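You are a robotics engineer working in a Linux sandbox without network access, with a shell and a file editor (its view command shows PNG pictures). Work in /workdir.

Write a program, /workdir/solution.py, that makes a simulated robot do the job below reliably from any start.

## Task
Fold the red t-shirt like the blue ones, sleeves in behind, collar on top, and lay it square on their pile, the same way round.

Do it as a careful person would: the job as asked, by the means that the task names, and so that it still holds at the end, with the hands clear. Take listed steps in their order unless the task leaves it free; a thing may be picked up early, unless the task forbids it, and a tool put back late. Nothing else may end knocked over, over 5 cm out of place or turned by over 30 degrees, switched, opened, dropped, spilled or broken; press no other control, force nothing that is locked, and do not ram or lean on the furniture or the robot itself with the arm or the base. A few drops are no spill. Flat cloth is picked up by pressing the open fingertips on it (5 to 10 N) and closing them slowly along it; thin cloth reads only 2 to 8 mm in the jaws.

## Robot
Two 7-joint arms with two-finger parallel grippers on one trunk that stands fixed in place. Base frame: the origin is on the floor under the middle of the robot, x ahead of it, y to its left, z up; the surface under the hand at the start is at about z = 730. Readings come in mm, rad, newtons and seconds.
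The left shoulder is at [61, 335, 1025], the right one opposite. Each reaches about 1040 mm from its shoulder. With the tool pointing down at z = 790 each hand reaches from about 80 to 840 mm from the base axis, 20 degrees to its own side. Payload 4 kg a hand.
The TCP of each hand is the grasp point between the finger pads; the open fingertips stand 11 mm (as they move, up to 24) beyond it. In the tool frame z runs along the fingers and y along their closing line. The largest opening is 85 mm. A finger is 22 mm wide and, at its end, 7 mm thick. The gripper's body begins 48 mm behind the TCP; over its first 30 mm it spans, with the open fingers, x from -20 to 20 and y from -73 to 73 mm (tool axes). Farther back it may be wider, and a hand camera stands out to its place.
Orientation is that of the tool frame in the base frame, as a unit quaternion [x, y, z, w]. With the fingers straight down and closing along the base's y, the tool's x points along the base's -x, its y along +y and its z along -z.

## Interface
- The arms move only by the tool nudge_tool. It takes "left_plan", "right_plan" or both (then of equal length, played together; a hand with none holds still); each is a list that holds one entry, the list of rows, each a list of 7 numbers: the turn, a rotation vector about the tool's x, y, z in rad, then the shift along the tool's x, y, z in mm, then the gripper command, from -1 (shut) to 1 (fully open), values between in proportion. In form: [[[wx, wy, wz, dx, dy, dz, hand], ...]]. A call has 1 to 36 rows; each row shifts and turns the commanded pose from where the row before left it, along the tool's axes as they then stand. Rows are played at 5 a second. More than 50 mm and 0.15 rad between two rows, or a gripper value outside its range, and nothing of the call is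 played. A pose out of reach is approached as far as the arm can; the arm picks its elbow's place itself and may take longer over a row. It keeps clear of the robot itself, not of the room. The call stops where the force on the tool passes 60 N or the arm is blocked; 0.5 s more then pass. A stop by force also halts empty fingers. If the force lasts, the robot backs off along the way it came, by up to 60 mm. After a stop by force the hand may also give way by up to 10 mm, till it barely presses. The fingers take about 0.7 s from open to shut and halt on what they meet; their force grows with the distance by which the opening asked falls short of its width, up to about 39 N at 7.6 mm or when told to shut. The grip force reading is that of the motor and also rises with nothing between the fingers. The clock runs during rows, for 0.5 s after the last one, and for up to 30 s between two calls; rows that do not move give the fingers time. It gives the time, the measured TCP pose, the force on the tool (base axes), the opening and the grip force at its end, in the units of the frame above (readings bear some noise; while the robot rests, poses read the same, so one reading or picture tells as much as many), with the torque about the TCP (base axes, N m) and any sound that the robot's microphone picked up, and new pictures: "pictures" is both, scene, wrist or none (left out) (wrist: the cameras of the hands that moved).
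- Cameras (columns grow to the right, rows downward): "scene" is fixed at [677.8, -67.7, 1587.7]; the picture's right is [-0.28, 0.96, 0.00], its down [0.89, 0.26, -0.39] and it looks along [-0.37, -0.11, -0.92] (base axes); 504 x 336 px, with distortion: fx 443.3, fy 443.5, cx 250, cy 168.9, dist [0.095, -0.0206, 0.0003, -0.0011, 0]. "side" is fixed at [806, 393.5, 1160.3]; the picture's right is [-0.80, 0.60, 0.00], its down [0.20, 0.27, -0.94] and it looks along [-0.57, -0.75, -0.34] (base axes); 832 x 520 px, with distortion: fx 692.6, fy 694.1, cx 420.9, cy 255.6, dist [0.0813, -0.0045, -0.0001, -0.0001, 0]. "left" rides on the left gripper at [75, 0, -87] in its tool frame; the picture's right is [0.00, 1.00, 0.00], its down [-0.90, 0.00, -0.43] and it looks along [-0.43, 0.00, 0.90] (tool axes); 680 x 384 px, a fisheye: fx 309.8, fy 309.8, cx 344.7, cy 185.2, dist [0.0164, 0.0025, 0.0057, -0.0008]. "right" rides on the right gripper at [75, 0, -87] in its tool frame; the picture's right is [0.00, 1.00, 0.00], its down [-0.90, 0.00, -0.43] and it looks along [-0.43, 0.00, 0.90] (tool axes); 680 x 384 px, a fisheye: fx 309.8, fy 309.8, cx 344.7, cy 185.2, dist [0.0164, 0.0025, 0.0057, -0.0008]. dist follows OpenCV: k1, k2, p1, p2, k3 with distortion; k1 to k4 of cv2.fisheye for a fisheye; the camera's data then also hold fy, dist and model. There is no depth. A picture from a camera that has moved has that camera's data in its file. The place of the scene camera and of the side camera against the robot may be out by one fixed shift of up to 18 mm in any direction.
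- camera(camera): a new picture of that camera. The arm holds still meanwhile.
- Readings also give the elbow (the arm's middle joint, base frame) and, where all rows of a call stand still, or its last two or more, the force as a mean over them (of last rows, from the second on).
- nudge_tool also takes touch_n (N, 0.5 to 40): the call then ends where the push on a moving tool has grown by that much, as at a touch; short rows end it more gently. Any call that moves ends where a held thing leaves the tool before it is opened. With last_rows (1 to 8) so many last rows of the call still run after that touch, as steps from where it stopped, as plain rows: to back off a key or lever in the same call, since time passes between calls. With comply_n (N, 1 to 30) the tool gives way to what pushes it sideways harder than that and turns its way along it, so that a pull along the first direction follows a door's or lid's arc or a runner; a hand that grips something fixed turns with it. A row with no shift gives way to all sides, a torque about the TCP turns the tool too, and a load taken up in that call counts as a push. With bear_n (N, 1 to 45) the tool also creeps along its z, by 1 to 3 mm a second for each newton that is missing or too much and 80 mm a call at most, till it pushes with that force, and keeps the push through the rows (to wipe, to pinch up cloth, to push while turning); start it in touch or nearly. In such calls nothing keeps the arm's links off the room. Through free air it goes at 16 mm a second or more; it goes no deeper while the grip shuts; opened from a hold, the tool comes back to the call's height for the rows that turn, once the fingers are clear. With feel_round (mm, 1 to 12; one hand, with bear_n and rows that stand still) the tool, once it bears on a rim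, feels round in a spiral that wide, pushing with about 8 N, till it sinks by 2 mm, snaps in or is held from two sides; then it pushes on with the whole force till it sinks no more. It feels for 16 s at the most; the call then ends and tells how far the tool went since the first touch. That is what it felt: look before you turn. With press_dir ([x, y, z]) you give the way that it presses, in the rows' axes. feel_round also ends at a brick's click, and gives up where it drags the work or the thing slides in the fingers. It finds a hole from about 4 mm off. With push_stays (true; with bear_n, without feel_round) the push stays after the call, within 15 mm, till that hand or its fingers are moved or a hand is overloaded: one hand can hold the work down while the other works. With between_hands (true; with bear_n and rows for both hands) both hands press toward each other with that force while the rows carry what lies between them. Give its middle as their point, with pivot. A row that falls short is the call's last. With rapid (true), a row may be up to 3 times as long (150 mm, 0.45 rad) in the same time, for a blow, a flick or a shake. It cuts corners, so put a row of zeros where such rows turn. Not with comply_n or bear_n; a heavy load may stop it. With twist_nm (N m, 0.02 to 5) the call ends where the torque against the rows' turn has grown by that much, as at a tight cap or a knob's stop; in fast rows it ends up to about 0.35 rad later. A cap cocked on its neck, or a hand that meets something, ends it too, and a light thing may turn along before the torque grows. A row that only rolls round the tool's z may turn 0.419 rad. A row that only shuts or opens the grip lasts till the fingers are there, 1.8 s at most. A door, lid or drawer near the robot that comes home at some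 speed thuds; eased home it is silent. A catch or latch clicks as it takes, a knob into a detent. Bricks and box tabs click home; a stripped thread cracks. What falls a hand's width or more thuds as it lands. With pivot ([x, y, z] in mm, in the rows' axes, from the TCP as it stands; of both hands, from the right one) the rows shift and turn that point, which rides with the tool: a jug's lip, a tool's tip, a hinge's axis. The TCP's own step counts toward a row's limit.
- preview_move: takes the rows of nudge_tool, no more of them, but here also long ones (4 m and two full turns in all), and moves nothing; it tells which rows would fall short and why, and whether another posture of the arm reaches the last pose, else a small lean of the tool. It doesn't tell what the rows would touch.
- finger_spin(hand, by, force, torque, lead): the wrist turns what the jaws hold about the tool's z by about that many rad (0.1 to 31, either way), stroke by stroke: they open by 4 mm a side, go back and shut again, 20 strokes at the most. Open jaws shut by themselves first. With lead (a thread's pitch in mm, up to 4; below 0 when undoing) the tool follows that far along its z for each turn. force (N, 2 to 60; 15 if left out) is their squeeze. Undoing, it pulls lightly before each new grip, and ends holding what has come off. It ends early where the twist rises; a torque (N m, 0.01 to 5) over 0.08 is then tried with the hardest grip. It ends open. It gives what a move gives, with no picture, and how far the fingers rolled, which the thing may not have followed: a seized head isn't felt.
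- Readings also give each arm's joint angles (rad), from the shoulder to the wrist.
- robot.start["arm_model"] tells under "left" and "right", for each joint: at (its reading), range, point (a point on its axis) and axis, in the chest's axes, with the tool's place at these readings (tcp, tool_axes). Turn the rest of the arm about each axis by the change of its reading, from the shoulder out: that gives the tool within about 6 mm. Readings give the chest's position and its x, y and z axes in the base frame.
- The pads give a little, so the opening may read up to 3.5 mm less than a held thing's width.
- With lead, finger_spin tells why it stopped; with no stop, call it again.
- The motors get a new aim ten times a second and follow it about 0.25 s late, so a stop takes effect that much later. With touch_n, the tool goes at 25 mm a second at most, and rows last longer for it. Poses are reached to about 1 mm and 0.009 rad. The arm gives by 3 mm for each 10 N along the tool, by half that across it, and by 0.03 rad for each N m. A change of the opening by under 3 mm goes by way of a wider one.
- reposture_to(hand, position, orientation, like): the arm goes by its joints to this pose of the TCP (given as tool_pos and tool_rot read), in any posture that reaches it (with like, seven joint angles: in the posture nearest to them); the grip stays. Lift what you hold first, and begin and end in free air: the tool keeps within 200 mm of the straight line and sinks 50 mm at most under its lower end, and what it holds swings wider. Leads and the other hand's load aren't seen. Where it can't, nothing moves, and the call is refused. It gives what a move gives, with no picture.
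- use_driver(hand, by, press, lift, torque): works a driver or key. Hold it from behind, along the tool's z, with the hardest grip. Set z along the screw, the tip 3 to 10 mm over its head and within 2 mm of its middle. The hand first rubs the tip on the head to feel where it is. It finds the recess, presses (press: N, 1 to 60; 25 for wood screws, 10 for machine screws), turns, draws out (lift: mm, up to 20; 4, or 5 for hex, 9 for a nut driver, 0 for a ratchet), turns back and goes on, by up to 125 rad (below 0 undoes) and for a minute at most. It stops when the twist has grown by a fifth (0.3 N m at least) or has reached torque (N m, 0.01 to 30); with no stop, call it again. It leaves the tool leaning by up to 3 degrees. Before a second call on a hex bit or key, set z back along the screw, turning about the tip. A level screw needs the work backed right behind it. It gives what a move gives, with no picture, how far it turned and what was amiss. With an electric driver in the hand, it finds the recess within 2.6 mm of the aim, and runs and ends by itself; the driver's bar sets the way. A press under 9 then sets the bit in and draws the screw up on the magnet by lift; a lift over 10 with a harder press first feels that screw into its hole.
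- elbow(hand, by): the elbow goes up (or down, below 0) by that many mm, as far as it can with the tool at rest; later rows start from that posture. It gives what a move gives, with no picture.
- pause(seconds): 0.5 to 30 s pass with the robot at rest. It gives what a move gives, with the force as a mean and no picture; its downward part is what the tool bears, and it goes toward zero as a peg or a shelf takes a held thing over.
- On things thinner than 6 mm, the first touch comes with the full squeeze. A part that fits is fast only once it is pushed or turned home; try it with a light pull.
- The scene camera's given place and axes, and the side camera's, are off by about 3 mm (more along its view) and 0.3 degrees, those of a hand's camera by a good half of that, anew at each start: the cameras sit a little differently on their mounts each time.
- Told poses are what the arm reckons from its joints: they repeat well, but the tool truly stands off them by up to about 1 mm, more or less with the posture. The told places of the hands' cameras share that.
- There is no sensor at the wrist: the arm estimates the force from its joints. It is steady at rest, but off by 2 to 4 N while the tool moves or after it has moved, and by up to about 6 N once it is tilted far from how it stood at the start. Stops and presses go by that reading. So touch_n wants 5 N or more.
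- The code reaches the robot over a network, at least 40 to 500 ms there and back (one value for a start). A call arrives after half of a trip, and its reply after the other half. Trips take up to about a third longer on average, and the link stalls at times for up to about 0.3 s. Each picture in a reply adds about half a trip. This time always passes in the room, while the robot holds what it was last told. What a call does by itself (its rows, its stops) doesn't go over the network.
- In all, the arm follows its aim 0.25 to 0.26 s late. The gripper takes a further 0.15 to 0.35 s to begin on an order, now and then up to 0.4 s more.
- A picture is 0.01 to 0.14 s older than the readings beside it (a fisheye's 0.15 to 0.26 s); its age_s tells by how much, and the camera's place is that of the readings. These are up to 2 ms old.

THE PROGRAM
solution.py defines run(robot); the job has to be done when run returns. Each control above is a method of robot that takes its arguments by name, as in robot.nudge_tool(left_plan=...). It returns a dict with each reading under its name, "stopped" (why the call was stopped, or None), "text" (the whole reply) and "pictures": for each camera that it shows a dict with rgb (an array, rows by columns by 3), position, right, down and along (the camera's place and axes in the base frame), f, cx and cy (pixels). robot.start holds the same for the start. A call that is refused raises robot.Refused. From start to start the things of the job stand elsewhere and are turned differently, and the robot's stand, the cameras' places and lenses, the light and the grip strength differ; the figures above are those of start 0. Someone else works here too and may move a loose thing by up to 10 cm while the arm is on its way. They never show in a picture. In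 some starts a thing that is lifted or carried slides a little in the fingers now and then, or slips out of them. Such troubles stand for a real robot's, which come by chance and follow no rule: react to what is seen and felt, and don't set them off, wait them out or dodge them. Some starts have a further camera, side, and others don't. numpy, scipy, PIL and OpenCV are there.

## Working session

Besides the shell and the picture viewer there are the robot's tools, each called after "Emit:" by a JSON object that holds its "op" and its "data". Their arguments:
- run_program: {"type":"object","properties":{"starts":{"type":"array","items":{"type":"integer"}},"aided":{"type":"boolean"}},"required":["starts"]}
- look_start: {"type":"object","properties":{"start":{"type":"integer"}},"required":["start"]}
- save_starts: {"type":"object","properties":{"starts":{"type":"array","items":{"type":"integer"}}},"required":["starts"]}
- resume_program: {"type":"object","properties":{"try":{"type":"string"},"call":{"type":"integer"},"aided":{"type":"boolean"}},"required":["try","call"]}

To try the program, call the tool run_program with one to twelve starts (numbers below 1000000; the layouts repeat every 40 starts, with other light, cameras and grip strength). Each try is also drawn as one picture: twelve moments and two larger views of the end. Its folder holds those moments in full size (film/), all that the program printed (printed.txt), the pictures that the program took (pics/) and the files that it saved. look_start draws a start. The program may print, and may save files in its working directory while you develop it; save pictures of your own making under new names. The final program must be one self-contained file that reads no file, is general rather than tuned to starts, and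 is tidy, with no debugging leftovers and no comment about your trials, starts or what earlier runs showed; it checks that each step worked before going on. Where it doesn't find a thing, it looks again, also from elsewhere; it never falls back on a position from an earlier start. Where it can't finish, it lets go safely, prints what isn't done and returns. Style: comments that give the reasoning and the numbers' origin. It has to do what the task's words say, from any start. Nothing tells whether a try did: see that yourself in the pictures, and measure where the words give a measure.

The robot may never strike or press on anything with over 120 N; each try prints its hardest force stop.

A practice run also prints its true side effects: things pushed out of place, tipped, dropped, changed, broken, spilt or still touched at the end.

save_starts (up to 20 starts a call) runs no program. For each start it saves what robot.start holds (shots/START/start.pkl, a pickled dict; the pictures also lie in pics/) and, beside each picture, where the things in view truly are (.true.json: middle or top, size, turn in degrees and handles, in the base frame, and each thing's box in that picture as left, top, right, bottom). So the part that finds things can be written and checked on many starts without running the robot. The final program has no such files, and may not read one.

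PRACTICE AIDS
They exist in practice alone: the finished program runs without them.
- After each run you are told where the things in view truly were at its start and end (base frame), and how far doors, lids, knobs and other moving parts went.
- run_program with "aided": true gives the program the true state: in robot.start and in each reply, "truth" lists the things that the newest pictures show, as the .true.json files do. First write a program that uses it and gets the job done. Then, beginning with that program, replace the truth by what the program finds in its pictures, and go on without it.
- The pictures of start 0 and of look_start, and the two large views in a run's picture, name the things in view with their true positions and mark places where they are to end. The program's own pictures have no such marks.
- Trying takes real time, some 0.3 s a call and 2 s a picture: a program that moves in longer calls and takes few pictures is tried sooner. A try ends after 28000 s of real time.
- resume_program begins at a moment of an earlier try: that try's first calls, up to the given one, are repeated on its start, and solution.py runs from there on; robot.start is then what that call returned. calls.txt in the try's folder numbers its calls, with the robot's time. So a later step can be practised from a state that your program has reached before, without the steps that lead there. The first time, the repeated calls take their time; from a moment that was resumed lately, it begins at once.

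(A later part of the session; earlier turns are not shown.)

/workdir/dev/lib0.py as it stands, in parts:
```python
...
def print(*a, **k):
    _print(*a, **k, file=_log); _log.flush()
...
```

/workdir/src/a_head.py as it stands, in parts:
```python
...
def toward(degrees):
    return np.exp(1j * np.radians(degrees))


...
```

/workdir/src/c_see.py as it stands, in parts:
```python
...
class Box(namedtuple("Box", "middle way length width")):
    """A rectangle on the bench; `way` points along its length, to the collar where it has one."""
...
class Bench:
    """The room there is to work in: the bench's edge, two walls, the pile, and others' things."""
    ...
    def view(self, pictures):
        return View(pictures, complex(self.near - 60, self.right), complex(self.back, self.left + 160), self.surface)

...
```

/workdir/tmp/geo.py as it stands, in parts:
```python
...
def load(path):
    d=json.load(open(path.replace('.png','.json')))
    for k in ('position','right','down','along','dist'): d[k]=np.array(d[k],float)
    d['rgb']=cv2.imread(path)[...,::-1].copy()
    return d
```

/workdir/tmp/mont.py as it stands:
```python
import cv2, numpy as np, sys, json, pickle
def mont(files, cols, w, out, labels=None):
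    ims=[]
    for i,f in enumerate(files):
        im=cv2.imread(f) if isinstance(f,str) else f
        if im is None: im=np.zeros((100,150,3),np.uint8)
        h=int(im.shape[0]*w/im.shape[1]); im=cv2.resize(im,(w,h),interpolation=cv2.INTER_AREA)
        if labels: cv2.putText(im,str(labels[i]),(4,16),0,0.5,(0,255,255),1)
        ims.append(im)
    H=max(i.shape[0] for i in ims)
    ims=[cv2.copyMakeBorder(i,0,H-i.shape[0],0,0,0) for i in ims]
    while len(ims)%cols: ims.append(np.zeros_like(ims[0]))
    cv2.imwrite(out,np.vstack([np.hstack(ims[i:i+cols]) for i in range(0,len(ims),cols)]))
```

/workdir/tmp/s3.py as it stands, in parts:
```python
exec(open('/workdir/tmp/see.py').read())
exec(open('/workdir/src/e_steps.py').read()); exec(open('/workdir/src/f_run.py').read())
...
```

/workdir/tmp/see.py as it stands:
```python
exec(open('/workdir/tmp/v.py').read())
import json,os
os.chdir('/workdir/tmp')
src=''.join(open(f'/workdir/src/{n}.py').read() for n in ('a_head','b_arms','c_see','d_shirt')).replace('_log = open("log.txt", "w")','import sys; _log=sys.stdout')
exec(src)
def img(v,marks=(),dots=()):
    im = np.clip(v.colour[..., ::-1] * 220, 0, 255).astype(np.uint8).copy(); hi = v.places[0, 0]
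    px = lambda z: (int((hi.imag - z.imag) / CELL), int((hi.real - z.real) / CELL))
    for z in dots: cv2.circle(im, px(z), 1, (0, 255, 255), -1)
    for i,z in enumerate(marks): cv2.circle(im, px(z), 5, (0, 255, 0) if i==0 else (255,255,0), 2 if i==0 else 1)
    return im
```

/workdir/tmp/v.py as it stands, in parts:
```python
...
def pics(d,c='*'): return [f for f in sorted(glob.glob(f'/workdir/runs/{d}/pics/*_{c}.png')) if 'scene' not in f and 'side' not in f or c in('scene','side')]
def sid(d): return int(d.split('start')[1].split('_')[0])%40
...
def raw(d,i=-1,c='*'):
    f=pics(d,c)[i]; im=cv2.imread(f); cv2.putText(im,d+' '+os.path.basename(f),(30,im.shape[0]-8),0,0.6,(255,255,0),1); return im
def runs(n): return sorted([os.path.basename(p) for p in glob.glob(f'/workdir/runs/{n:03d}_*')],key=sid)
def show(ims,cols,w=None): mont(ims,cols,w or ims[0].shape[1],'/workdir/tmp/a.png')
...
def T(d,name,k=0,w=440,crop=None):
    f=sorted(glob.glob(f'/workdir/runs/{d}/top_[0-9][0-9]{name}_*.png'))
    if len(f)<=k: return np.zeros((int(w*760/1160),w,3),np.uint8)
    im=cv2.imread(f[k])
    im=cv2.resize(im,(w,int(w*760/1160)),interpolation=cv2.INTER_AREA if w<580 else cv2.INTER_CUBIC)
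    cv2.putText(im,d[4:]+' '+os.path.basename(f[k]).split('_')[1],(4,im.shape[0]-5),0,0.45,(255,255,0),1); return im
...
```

View /workdir/tmp/a.png

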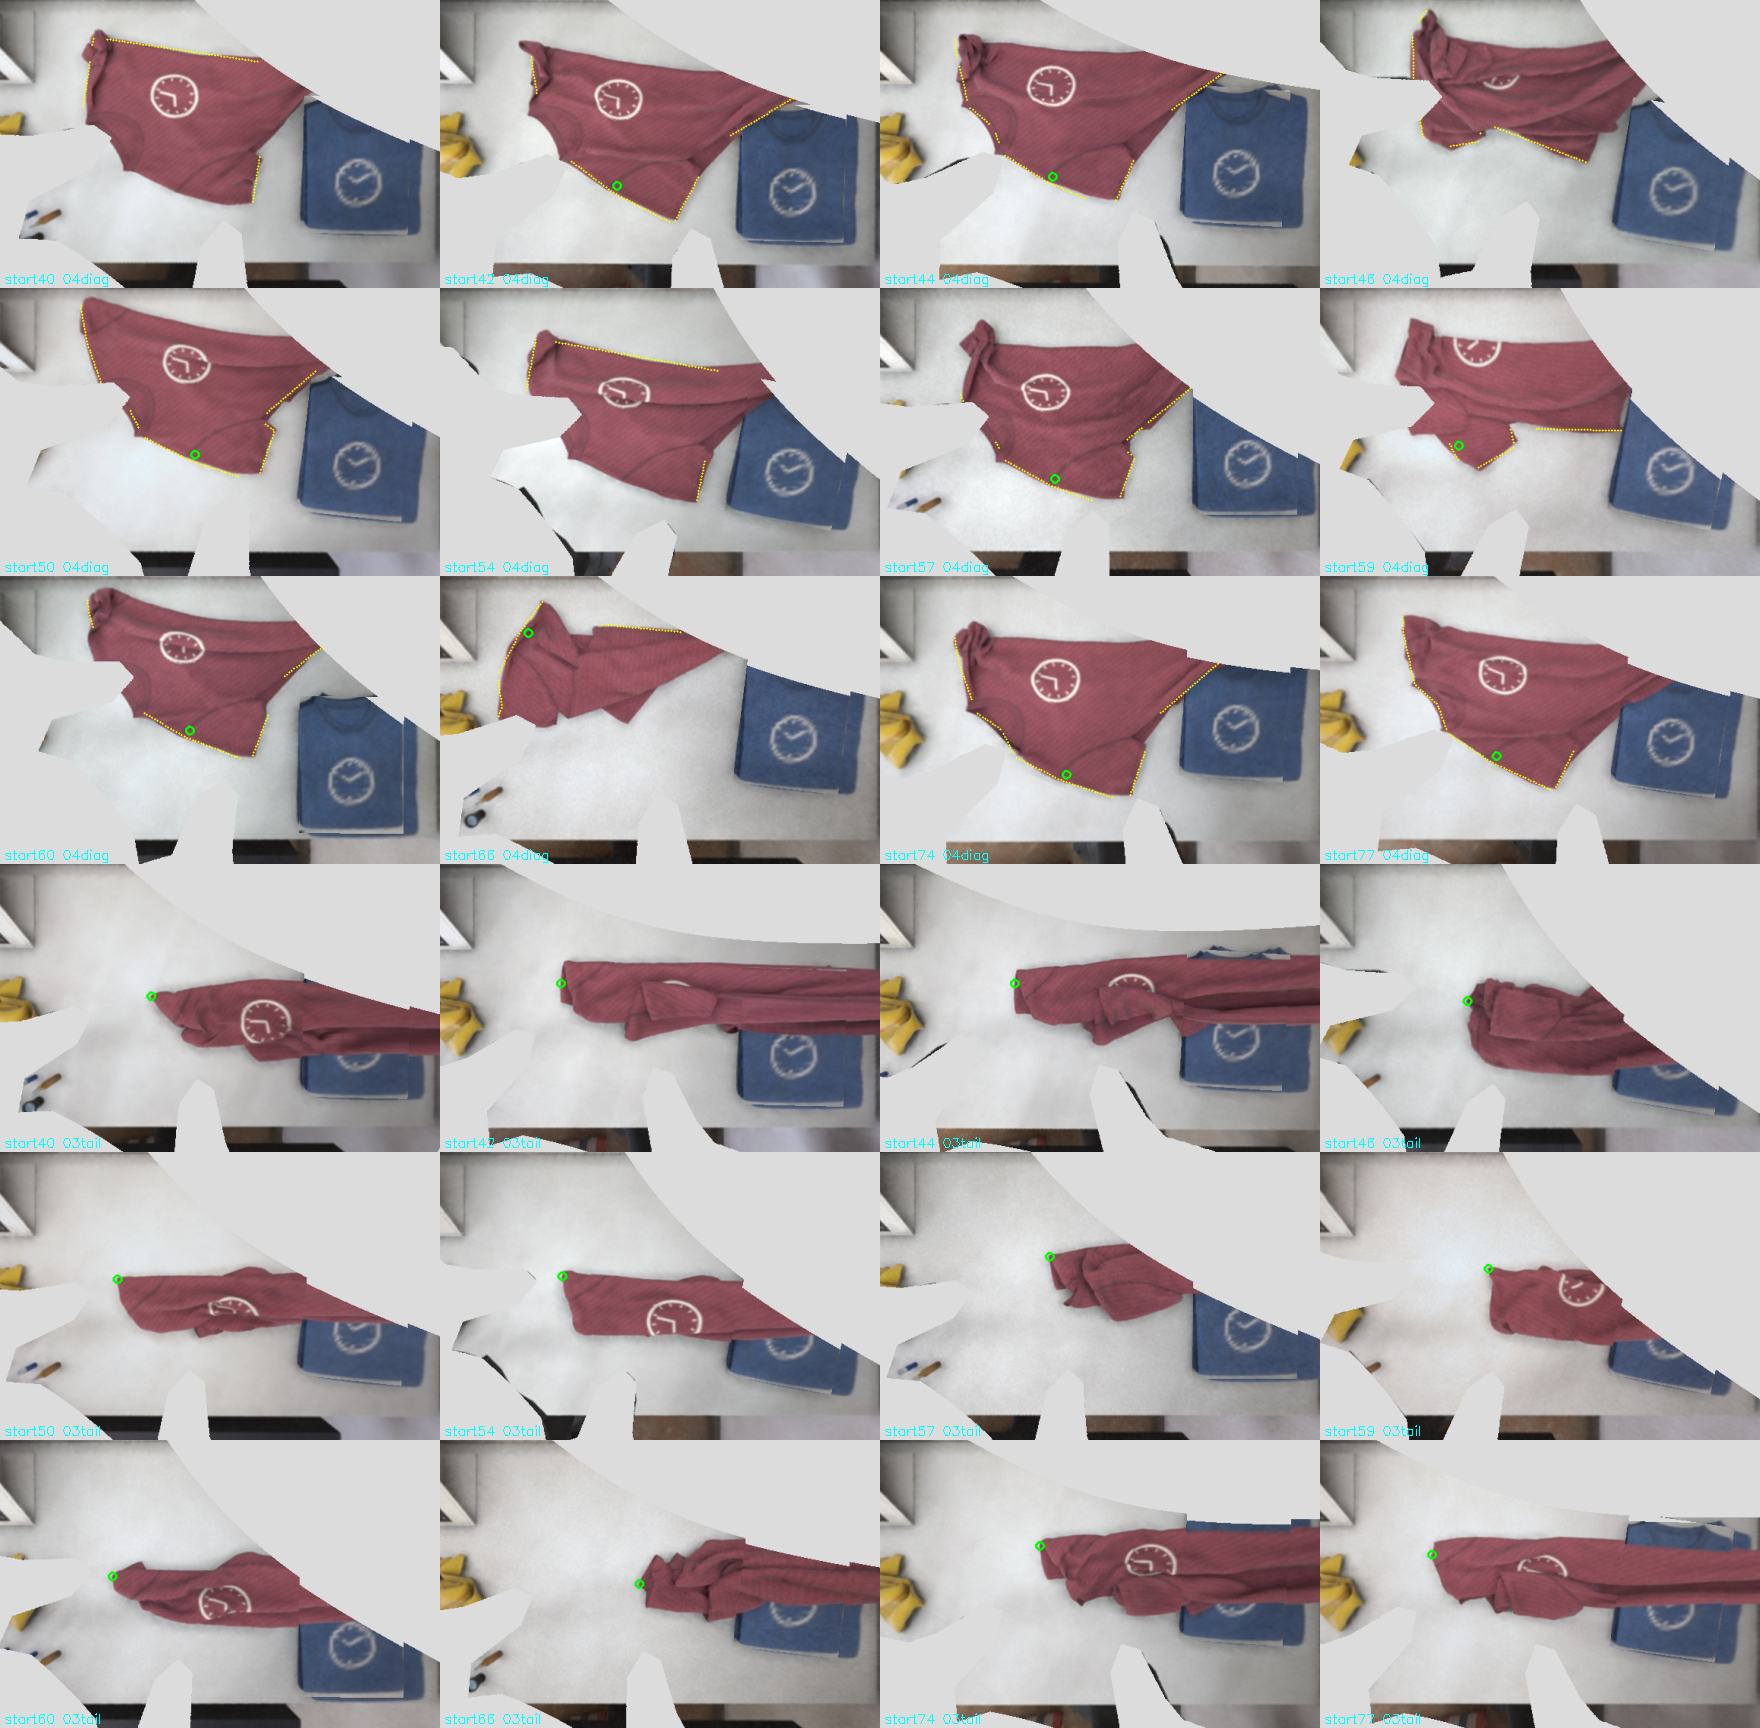

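```bash
cd /workdir && cat > tmp/s1.py <<'E'
from v import *
ims=[]
for s,ks in ((42,(1,2)),(44,(1,2)),(50,(1,2,3)),(60,(1,2,3)),(74,(1,2,3)),(77,(1,2))):
    ims+=[T(f'014_start{s}','see',k,580) for k in ks]
show(ims,3)
E
cd tmp && python3 s1.py
```

```text
(no output)
```

View /workdir/tmp/a.png

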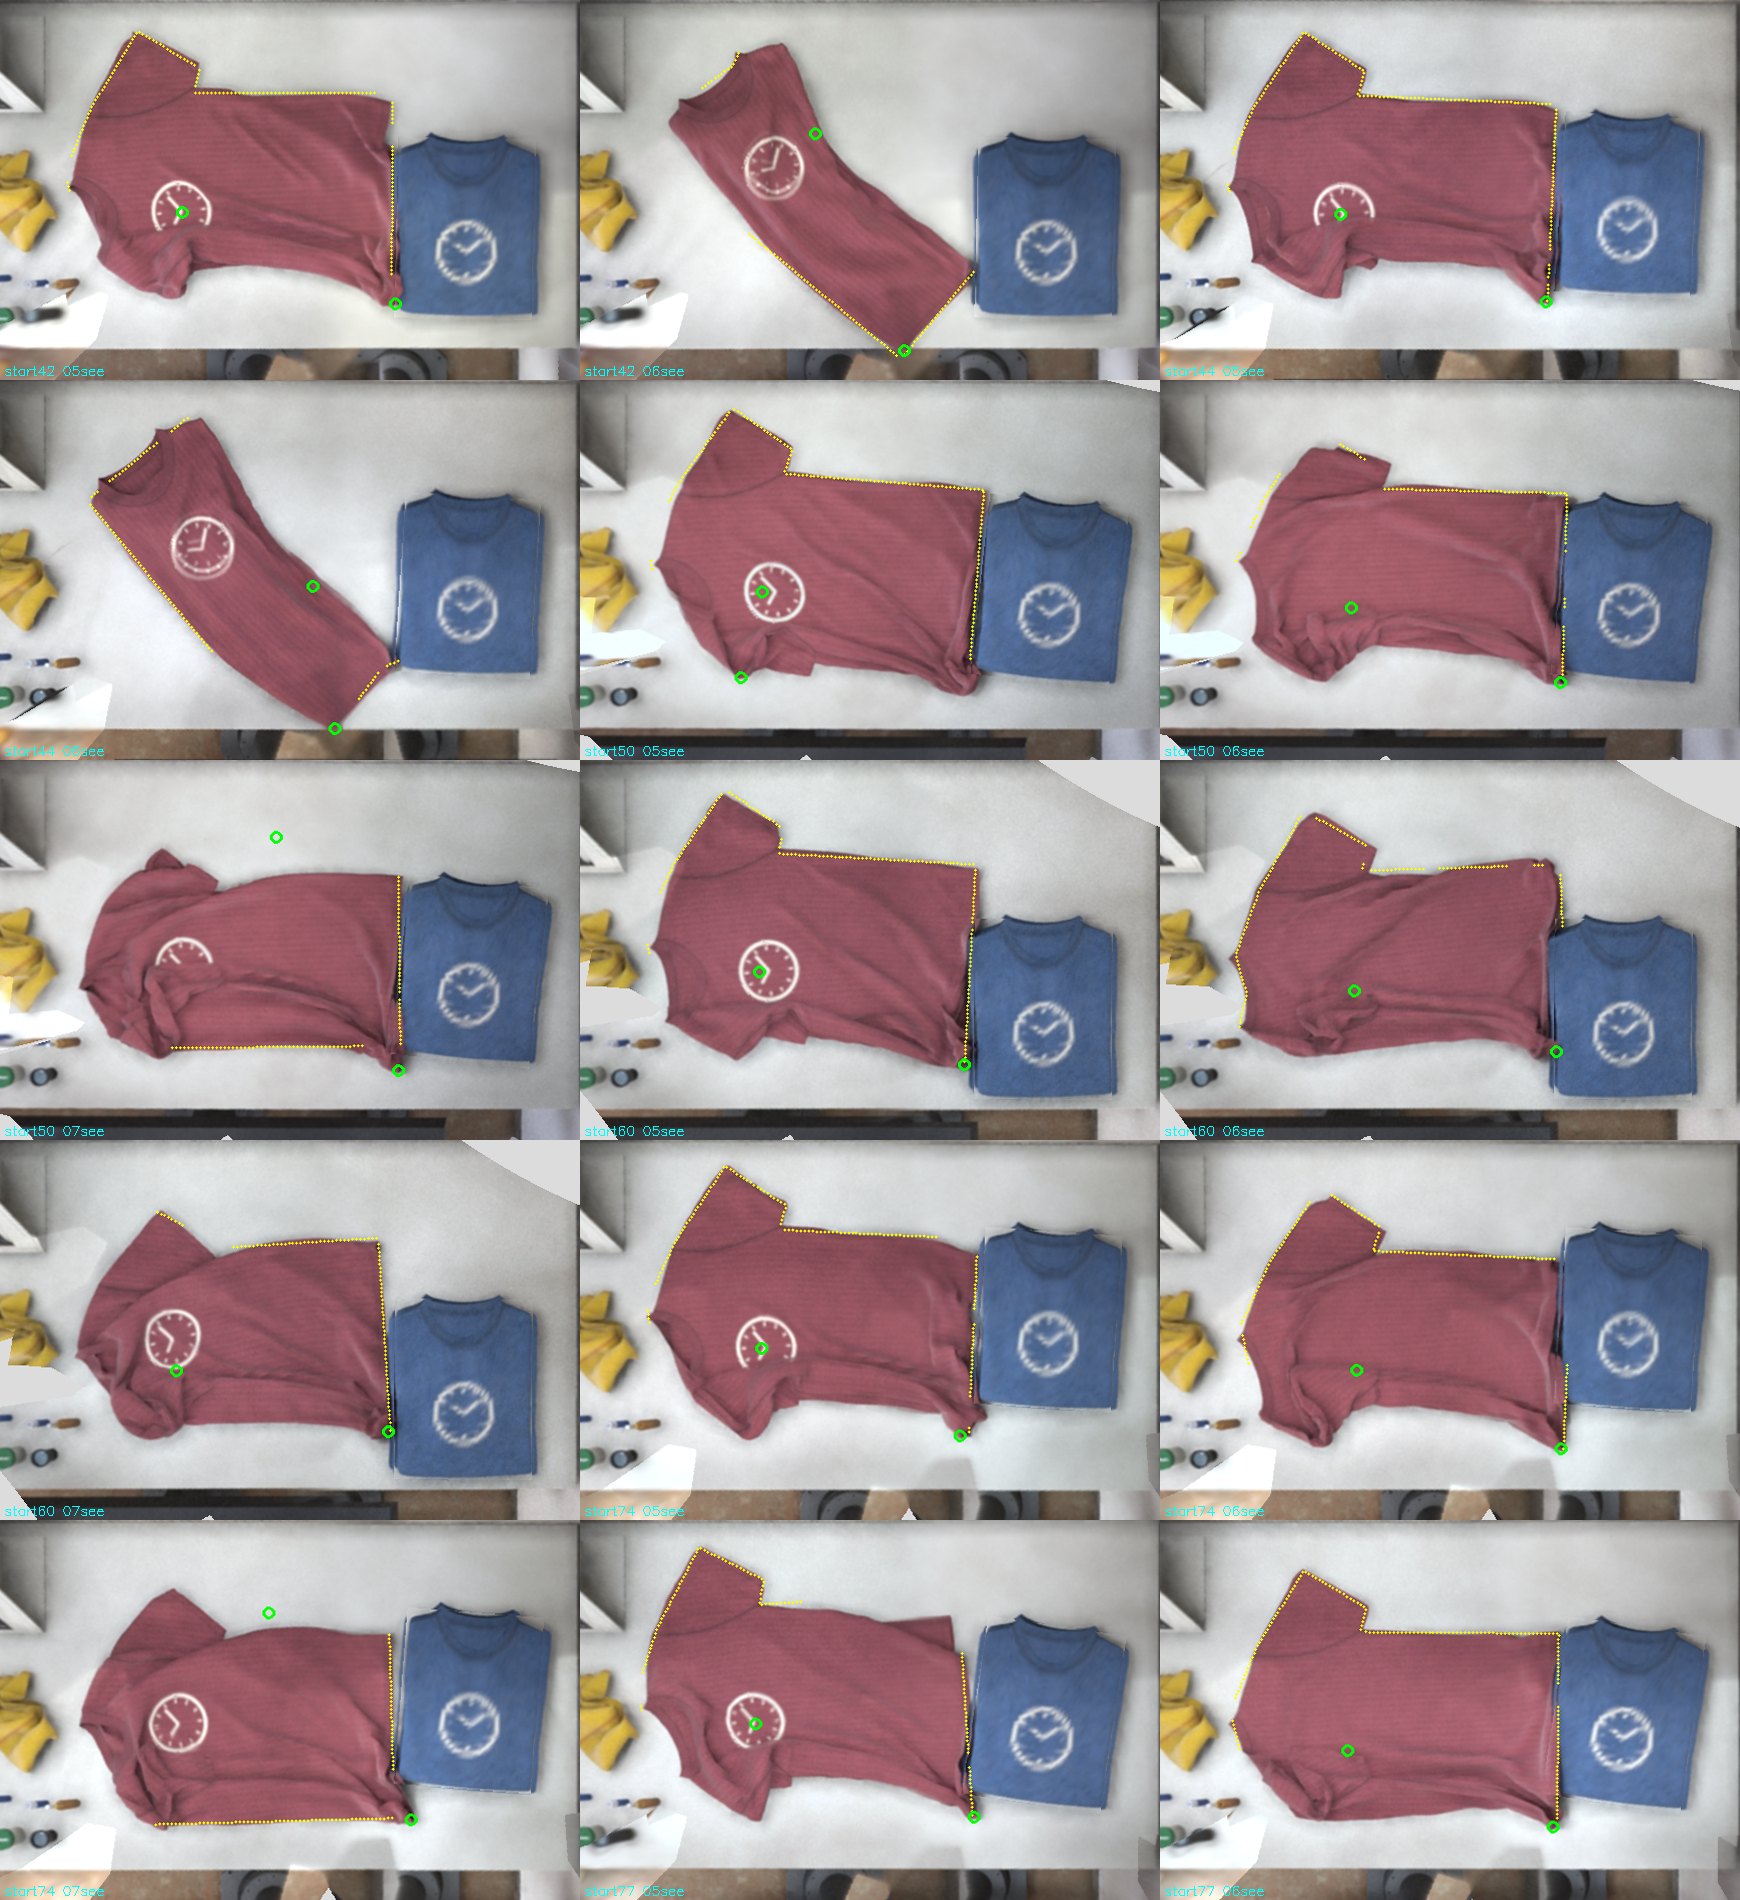

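```bash
cd /workdir && cat > tmp/s2.py <<'E'
import re,glob,numpy as np,ast,sys
N=['h0','h1','s2','s3','nk']
def truth(L,i):
    t=[l for l in L[:i] if 'truth' in l][-1]; c=np.array(ast.literal_eval(t[t.index('[['):t.index(']]')+2])); return c
def near(c,at):
    d=np.abs(c[:,0]+1j*c[:,1]-at); o=np.argsort(d); return f"{N[o[0]]}:{d[o[0]]:.0f} {N[o[1]]}:{d[o[1]]:.0f}"
def P(l,h):
    m=re.search(h+r'\((-?\d+),(-?\d+),(-?\d+)\) r(-?\d+) l(\d+) o([\d.]+)',l).groups(); return complex(int(m[0]),int(m[1])),float(m[5]),int(m[2])
for d in sorted(glob.glob(f'/workdir/runs/{int(sys.argv[1]):03d}_*')):
    L=open(d+'/log.txt').read().split('\n')
    for i,l in enumerate(L):
        if not l.startswith('STEP open'): continue
        e=next((k for k in range(i+1,len(L)) if L[k].startswith(('STEP','SETBACK'))),len(L))
        n=[k for k in range(i,e) if L[k].startswith('  #')]
        if len(n)<6: continue
        r,o,_=P(L[n[1]],'R'); k=next(k for k in n[4:] if P(L[k],'L')[1]<12) if any(P(L[k],'L')[1]<12 for k in n[4:]) else None
        if not k: continue
        l_,ol,_=P(L[k],'L'); c=truth(L,k); R=P(L[k],'R')
        dg=[x for x in L[i:e] if x.startswith('diagonal')]
        low=np.round(np.abs(c[:,0]+1j*c[:,1]-R[0])).astype(int)
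        print(d[-2:],L[n[0]].split()[0],'R',near(truth(L,i),r),'o',o,'| L',near(c,l_),'o',ol,'| z',(c[:,2]-730).tolist(),dg[0][10:45] if dg else '')
E
python3 tmp/s2.py 14
```

```text
40 #9 R h0:17 h1:66 o 4.9 | L s2:42 nk:135 o 4.0 | z [328, 2, 1, 1, 2] span 588.5 score 86 way 171.5 side 
40 #24 R s2:39 nk:279 o 6.8 | L h0:20 s3:196 o 3.2 | z [7, 6, 328, 6, 149] span 537.3 score 81 way -149.0 side
40 #39 R s3:8 h1:95 o 4.3 | L h1:21 s2:194 o 3.2 | z [26, 3, 1, 332, 27] span 654.1 score 124 way -142.8 sid
40 #53 R h0:139 s2:145 o 4.3 | L h0:25 s3:106 o 4.0 | z [2, 51, 217, 5, 36] span 529.3 score 117 way -142.3 sid
42 #9 R h0:13 h1:71 o 5.9 | L s2:30 nk:145 o 6.5 | z [331, 20, 2, 29, 1] span 661.6 score 94 way 121.1 side 
42 #33 R h0:89 h1:152 o 2.5 | L nk:36 s2:148 o 2.8 | z [172, 69, 1, 14, 15] span 552.2 score 75 way -34.7 side 
42 #48 R h1:112 s3:245 o 3.1 | L nk:32 s2:108 o 6.8 | z [69, 244, 1, 1, 20] span 543.2 score 83 way 66.1 side -
44 #9 R h0:8 h1:74 o 4.1 | L s2:63 nk:158 o 6.4 | z [335, 25, 5, 29, 2] span 632.4 score 100 way 125.8 side
44 #40 R nk:91 s2:137 o 6.1 | L h1:15 h0:83 o 3.2 | z [2, 2, 24, 109, 277] span 551.3 score 68 way 29.5 side -
44 #55 R h1:180 h0:262 o 2.9 | L nk:27 s2:87 o 5.5 | z [125, 188, 3, 1, 8] span 558.6 score 68 way 123.0 side 
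46 #9 R h1:93 h0:94 o 6.8 | L nk:22 s2:47 o 4.8 | z [61, 181, 44, 1, 13] span 601.2 score 70 way 68.9 side -
46 #24 R nk:31 s2:155 o 3.5 | L h0:25 h1:101 o 6.0 | z [11, 22, 73, 48, 356] span 550.4 score 77 way 3.3 side -1
46 #38 R nk:12 s2:236 o 4.5 | L h0:35 h1:109 o 2.8 | z [2, 3, 67, 40, 333] span 566.7 score 66 way 5.7 side -1
46 #53 R h0:19 h1:367 o 2.8 | L s2:27 nk:108 o 2.0 | z [349, 15, 7, 26, 2] span 642.6 score 105 way 141.5 side
50 #9 R h0:8 h1:75 o 6.8 | L s2:35 nk:149 o 7.6 | z [338, 22, 1, 8, 2] span 671.8 score 109 way 130.8 side
50 #42 R nk:128 s3:140 o 6.8 | L h1:23 h0:152 o 2.3 | z [2, 2, 1, 160, 251] span 552.7 score 80 way 24.6 side -
50 #56 R s3:95 nk:108 o 6.1 | L s2:27 h1:98 o 3.4 | z [35, 2, 1, 236, 21] span 523.1 score 94 way 3.9 side -1
54 #9 R h0:7 h1:75 o 7.2 | L s2:42 nk:144 o 6.8 | z [343, 29, 1, 16, 2] span 667.3 score 85 way 169.5 side 
54 #37 R h1:19 s2:326 o 7.2 | L s3:73 nk:130 o 0.0 | z [10, 309, 1, 1, 2] 
54 #49 R nk:58 h1:121 o 3.4 | L h1:39 h0:118 o 0.8 | z [2, 12, 13, 59, 282] 
57 #9 R h0:13 h1:71 o 3.9 | L s2:57 nk:85 o 3.3 | z [337, 28, 7, 10, 31] span 564.7 score 80 way 129.2 side 
57 #61 R h1:17 nk:62 o 6.0 | L nk:83 s3:123 o 5.1 | z [41, 333, 1, 198, 135] span 634.4 score 56 way 54.1 side -
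59 #9 R h0:97 h1:99 o 4.0 | L nk:58 s2:153 o 2.8 | z [71, 245, 1, 1, 2] span 558.6 score 55 way 88.8 side 1
59 #26 R s2:23 nk:269 o 4.0 | L h0:37 s3:78 o 2.8 | z [10, 10, 326, 28, 96] span 573.4 score 87 way -122.4 side
59 #41 R h1:33 s3:137 o 4.8 | L h1:33 s2:61 o 3.6 | z [42, 2, 1, 217, 36] span 494.1 score 59 way 52.0 side -
59 #55 R s2:121 h0:174 o 3.2 | L s3:30 h0:64 o 4.4 | z [3, 5, 239, 10, 32] span 519.2 score 111 way 10.4 side 
60 #10 R h0:10 h1:73 o 8.0 | L s2:45 nk:175 o 6.4 | z [338, 11, 1, 21, 2] span 676.8 score 78 way 127.9 side 
60 #41 R h1:70 h0:334 o 4.4 | L nk:54 s3:128 o 6.8 | z [46, 274, 1, 1, 2] span 657.2 score 77 way -27.4 side 
60 #65 R nk:38 s2:80 o 6.0 | L h1:61 h0:71 o 2.4 | z [4, 16, 82, 1, 279] span 589.9 score 70 way -100.1 side
66 #9 R h0:16 h1:66 o 5.6 | L s2:23 nk:86 o 2.0 | z [319, 36, 1, 1, 6] span 490.6 score 68 way 84.6 side -
66 #26 R s2:13 nk:67 o 2.7 | L h0:26 h1:119 o 2.4 | z [2, 48, 338, 5, 56] span 607.7 score 93 way -144.5 side
66 #40 R h1:93 s3:99 o 3.2 | L h1:14 s2:44 o 2.4 | z [40, 2, 1, 232, 40] span 507.0 score 104 way -140.9 sid
66 #54 R s3:144 h0:371 o 3.2 | L s2:13 h1:158 o 6.8 | z [5, 2, 1, 251, 41] span 512.4 score 120 way 0.2 side -
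74 #9 R h0:6 h1:77 o 5.2 | L s2:68 nk:208 o 3.6 | z [333, 41, 6, 13, 2] span 640.3 score 117 way 131.0 side
74 #40 R h0:9 h1:295 o 3.6 | L s2:14 nk:92 o 2.3 | z [338, 45, 1, 19, 2] span 594.5 score 93 way 117.8 side 
77 #9 R h0:8 h1:75 o 8.0 | L s2:47 nk:155 o 7.7 | z [330, 1, 1, 6, 2] span 684.3 score 95 way 124.1 side 
77 #40 R h1:21 h0:357 o 7.0 | L s3:96 nk:179 o 6.1 | z [9, 336, 13, 1, 2] span 608.3 score 82 way 121.5 side 
```

```bash
cd /workdir && grep -v -E "truth|^pile|^bench|stops so far|^SEE|^MATCH" runs/014_start57/log.txt | cut -c1-250 | sed -n '/#19 /,/#29 /p;/#41 /,/#45 /p;/#52 /,/#56 /p'; echo; grep -v -E "truth|^pile|^bench|stops so far|^SEE|^MATCH" runs/014_start60/log.txt | cut -c1-200 | sed -n '/#55 /,/#60 /p'; ls runs/014_start57/film runs/014_start60/film | tr '\n' ' '
```

```text
  #19 nudge t=77.5 real=1067 L(442,-90,16) r-48 l0 o34.8 F2 sw42 R(740,-423,169) r-7 l2 o3.3 F3 sw17
  #20 nudge t=81.1 real=1138 L(443,-91,4) r-48 l1 o3.3 F9 sw41 R(740,-423,169) r-7 l2 o3.3 F4 sw17
  #21 nudge t=86.2 real=1223 L(847,142,626) r-14 l62 o2.7 F1 sw9 R(848,-407,630) r-5 l60 o3.3 F3 sw14
  #22 nudge t=92.7 real=1328 L(363,26,33) r-45 l0 o2.7 F1 sw41 R(366,-403,48) r-13 l1 o3.3 F2 sw20
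  #23 nudge t=93.8 real=1384 L(363,26,34) r-45 l0 o4.5 F4 sw41 R(366,-403,48) r-13 l0 o32.1 F2 sw21
     > stopped in row 1 (left hand): the force on the tool passed its limit at 60 N (the readings are from after the stop); the commanded pose is now the measured one
SETBACK a move was stopped: stopped in row 1 (left hand): the force on the tool passed its limit at 60 N (the readings are from after the stop); the commanded pose is now the measured one
  #24 nudge t=95.8 real=1446 L(362,26,200) r-45 l2 o25.2 F2 sw37 R(366,-403,200) r-13 l0 o84.9 F4 sw10
  #25 nudge t=100.6 real=1564 L(382,-64,390) r-53 l14 o29.1 F4 sw31 R(368,-568,392) r-37 l19 o84.9 F2 sw3
  #26 nudge t=103.7 real=1636 L(680,-39,387) r-34 l25 o33.3 F8 sw20 R(675,-577,393) r-21 l19 o84.9 F3 sw6
depth 12
STEP open_out
  #27 nudge t=109.3 real=1758 L(483,257,364) r-6 l6 o35.1 F1 sw7 R(716,-377,16) r-4 l0 o35.1 F1 sw16
SETBACK the left hand did not get to its place
  #28 nudge t=111.3 real=1818 L(484,257,363) r-6 l6 o35.1 F4 sw7 R(716,-376,200) r-4 l0 o85.2 F2 sw11
  #29 nudge t=114.6 real=1931 L(407,-64,411) r-45 l24 o37.2 F1 sw26 R(369,-567,393) r-37 l19 o85.2 F3 sw7
  #41 nudge t=146.5 real=2470 L(397,-75,394) r-45 l24 o41.7 F3 sw25 R(369,-569,392) r-37 l19 o85.2 F1 sw8
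  #42 nudge t=149.8 real=2524 L(673,-61,366) r-37 l20 o42.0 F2 sw17 R(674,-577,392) r-22 l19 o85.2 F1 sw3
depth 17
STEP open_out
  #43 nudge t=155.1 real=2599 L(498,186,360) r-16 l3 o42.0 F1 sw22 R(538,76,162) r1 l1 o34.8 F1 sw18
     > right hand out of reach, approached as far as the arm can: row 17 (row 17: the arm would meet the other arm; short by 37.0 mm and 0.035 rad)
SETBACK the right hand did not get to its place
  #44 nudge t=157.6 real=2635 L(497,185,360) r-16 l3 o42.0 F2 sw21 R(538,76,200) r1 l1 o85.2 F3 sw17
  #45 nudge t=162.0 real=2698 L(399,-64,402) r-46 l22 o43.2 F3 sw32 R(370,-568,394) r-37 l19 o85.2 F2 sw23
  #52 nudge t=190.6 real=3209 L(492,175,361) r-16 l4 o44.1 F5 sw25 R(568,-148,806) r20 l63 o3.3 F9 sw5
  #53 nudge t=195.2 real=3268 L(553,-233,351) r-46 l24 o45.6 F1 sw27 R(568,-748,347) r-39 l11 o2.7 F8 sw66
  #54 nudge t=197.0 real=3291 L(552,-183,219) r-43 l15 o44.4 F5 sw38 R(570,-741,343) r-39 l9 o3.3 F8 sw62
     > stopped in row 5 (right hand): the force on the tool passed its limit at 60 N (the readings are from after the stop); the commanded pose is now the measured one
SETBACK a move was stopped: stopped in row 5 (right hand): the force on the tool passed its limit at 60 N (the readings are from after the stop); the commanded pose is now the measured one
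  #55 nudge t=203.3 real=3356 L(551,-187,220) r-43 l15 o44.7 F4 sw38 R(569,-742,342) r-39 l9 o3.3 F6 sw63
  #56 nudge t=206.7 real=3410 L(423,281,363) r-3 l5 o44.1 F12 sw6 R(591,-352,347) r-6 l11 o2.1 F18 sw78

  #55 nudge t=216.7 real=2679 L(454,28,371) r-38 l0 o85.2 F1 sw21 R(465,-376,16) r-6 l0 o34.8 F2 sw26
  #56 nudge t=220.5 real=2728 L(454,28,371) r-38 l0 o85.2 F2 sw21 R(467,-376,5) r-6 l0 o7.6 F8 sw25
  #57 nudge t=225.7 real=2800 L(454,28,371) r-38 l0 o85.2 F1 sw21 R(517,-315,811) r3 l59 o2.4 F2 sw1
  #58 nudge t=230.0 real=2864 L(461,-332,327) r-59 l29 o85.2 F1 sw27 R(519,-823,432) r-41 l25 o2.4 F4 sw26
     > stopped in row 18 (right hand): the force on the tool passed its limit at 64 N (the readings are from after the stop); the commanded pose is now the measured one
SETBACK a move was stopped: stopped in row 18 (right hand): the force on the tool passed its limit at 64 N (the readings are from after the stop); the commanded pose is now the measured one
  #59 nudge t=231.3 real=2880 L(462,-331,329) r-59 l29 o85.2 F1 sw28 R(519,-822,432) r-41 l25 o2.4 F3 sw25
  #60 nudge t=237.6 real=2991 L(378,485,398) r25 l0 o85.2 F1 sw10 R(520,-493,95) r-19 l1 o2.4 F1 sw27
runs/014_start57/film: 00_0s.png 01_24s.png 02_37s.png 03_62s.png 04_81s.png 05_93s.png 06_117s.png 07_133s.png 08_167s.png 09_203s.png 10_227s.png 11_263s.png  runs/014_start60/film: 00_0s.png 01_20s.png 02_34s.png 03_59s.png 04_79s.png 05_106s.png 06_125s.png 07_151s.png 08_185s.png 09_226s.png 10_254s.png 11_297s.png 
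```

```bash
cd /workdir && ls runs/014_start57/pics | tr '\n' ' ' | cut -c1-700; grep -E "^bench" runs/014_start60/log.txt; cat > tmp/s1.py <<'E'
from v import *
f=lambda n:cv2.imread('/workdir/runs/014_start57/film/'+n+'.png')
show([f('05_93s'),f('06_117s'),f('07_133s'),raw('014_start57',9,'left'),T('014_start46','see',0,640),T('014_start59','see',0,640)],3,600)
E
cd tmp && python3 s1.py
```

```text
000_left.json 000_left.png 000_right.json 000_right.png 000_scene.json 000_scene.png 000_side.json 000_side.png 005_left.json 005_left.png 005_right.json 005_right.png 006_left.json 006_left.png 006_right.json 006_right.png 007_left.json 007_left.png 007_right.json 007_right.png 009_left.json 009_left.png 009_right.json 009_right.png 010_left.json 010_left.png 010_right.json 010_right.png 012_left.json 012_left.png 012_right.json 012_right.png 018_left.json 018_left.png 018_right.json 018_right.png 027_left.json 027_left.png 038_left.json 038_left.png 038_right.json 038_right.png 040_left.json 040_left.png 040_right.json 040_right.png 044_left.json 044_left.png 044_right.json 044_right.png 0
bench near 194.0 back 896.0 right -840.0 left 157.0
bench near 194.0 back 896.0 right -840.0 left 159.0
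bench near 194.0 back 896.0 right -840.0 left 159.0
bench near 194.0 back 896.0 right -840.0 left 159.0
bench near 194.0 back 896.0 right -840.0 left 159.0
bench near 194.0 back 896.0 right -840.0 left -161.0
bench near 194.0 back 896.0 right -840.0 left 237.4
```

View /workdir/tmp/a.png

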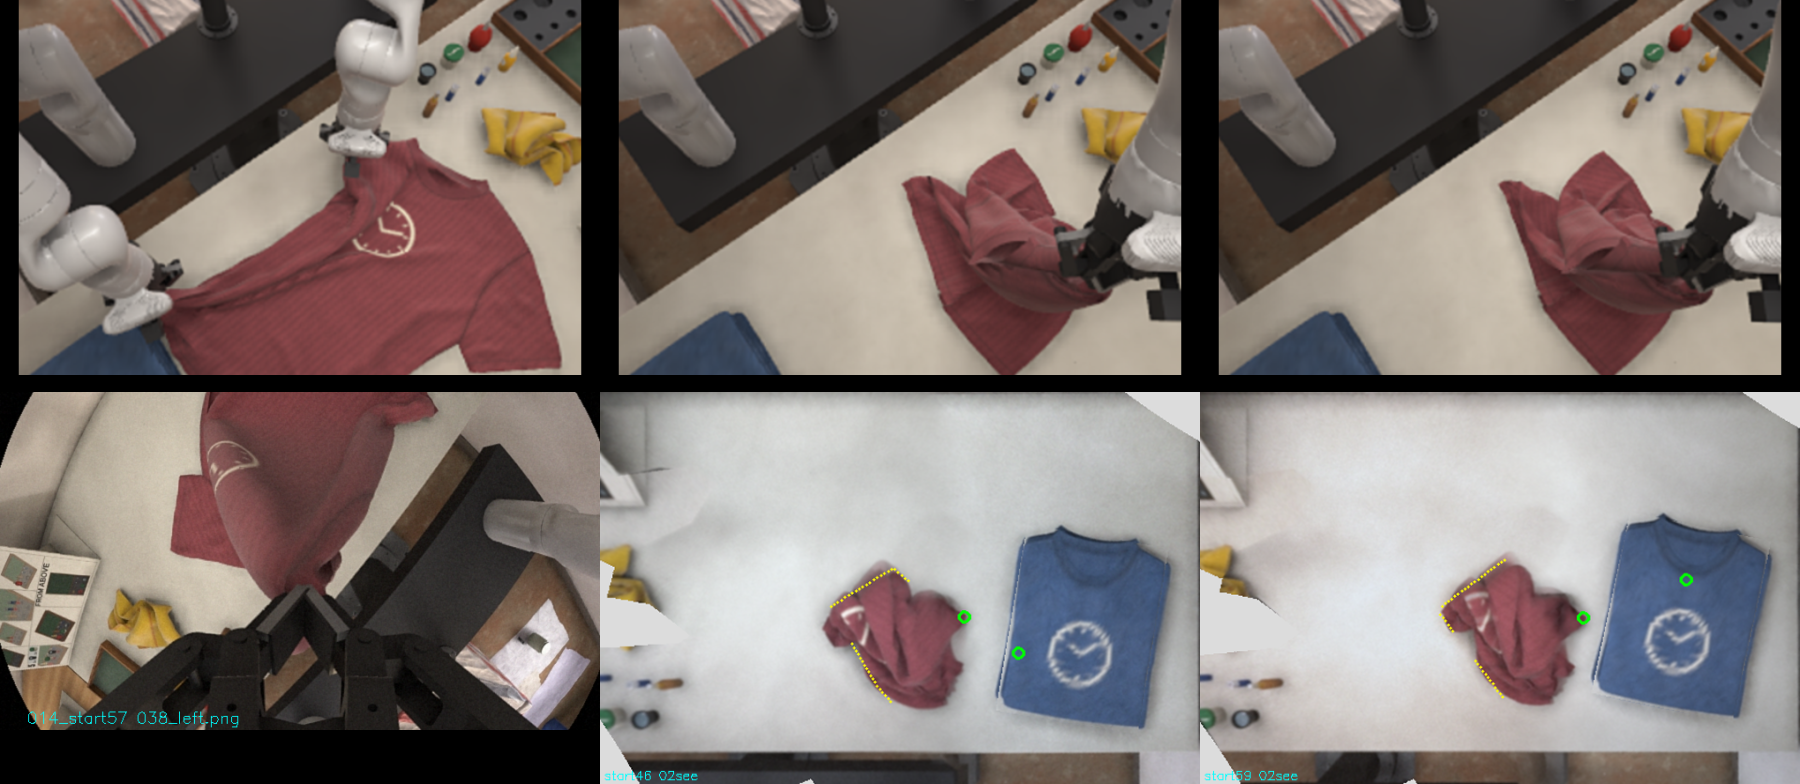

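```bash
cd /workdir && cat > tmp/mkset.py <<'E'
exec(open('/workdir/tmp/see.py').read())
import re,ast,pickle,sys
out=[]
for n in map(int,sys.argv[1:]):
  for d in runs(n):
    L=open(f'/workdir/runs/{d}/log.txt').read().split('\n'); K=KNOWN[sid(d)]
    if sid(d)==19: K=[K[0],K[1],[516,-761,-11]]
    B=Bench.__new__(Bench); B.near=K[1][0]-135.; B.back=B.near+700; B.left=K[1][1]-8.; B.right=K[1][1]-1005.
    B.pile=Box(complex(*K[2][:2]),toward(K[2][2]),365.,280.); B.pile_top=33.
    nums=sorted({os.path.basename(f)[:3] for f in pics(d)})[1:]
    k=-1; hist=[]; R=None
    for l in L:
        if l.startswith('  #'): call=l.split()[0]; m=re.search(r'R\((-?\d+),(-?\d+)',l); R=complex(int(m[1]),int(m[2]))
        if 'truth' in l:
            k+=1; hist.append([load(f) for f in sorted(glob.glob(f'/workdir/runs/{d}/pics/{nums[k]}_*.png'))]); c=np.array(ast.literal_eval(l[l.index('[['):l.index(']]')+2]))
        if l.startswith(('MATCH','diagonal')):
            v=B.view(hist[-1] if l[0]=='d' else hist[-1]+hist[-2]); v.colour=v.colour.astype('f2'); v.places=v.places.astype('c8'); v.tint=v.tint.astype('f4')
            out.append(dict(d=d,call=call,kind=l[0],view=v.__dict__,truth=c,R=R))
    print(d,k+1,len(nums),end='; ')
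pickle.dump(out,open('/workdir/tmp/set.pkl','wb')); print(len(out))
E
python3 tmp/mkset.py 13 14; ls -la tmp/set.pkl
```

```text
013_start0 18 18; 013_start4 19 19; 013_start6 15 15; 013_start7 14 14; 013_start8 16 16; 013_start10 18 18; 013_start14 18 18; 013_start17 17 17; 013_start19 18 18; 013_start20 18 18; 013_start26 18 18; 013_start34 18 18; 014_start40 20 20; 014_start42 18 18; 014_start44 20 20; 014_start46 20 20; 014_start50 20 20; 014_start54 21 21; 014_start57 29 29; 014_start59 20 20; 014_start60 23 23; 014_start66 20 20; 014_start74 18 18; 014_start77 18 18; 170
-rw-r--r-- 1 agent agent 972590076 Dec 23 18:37 tmp/set.pkl
```

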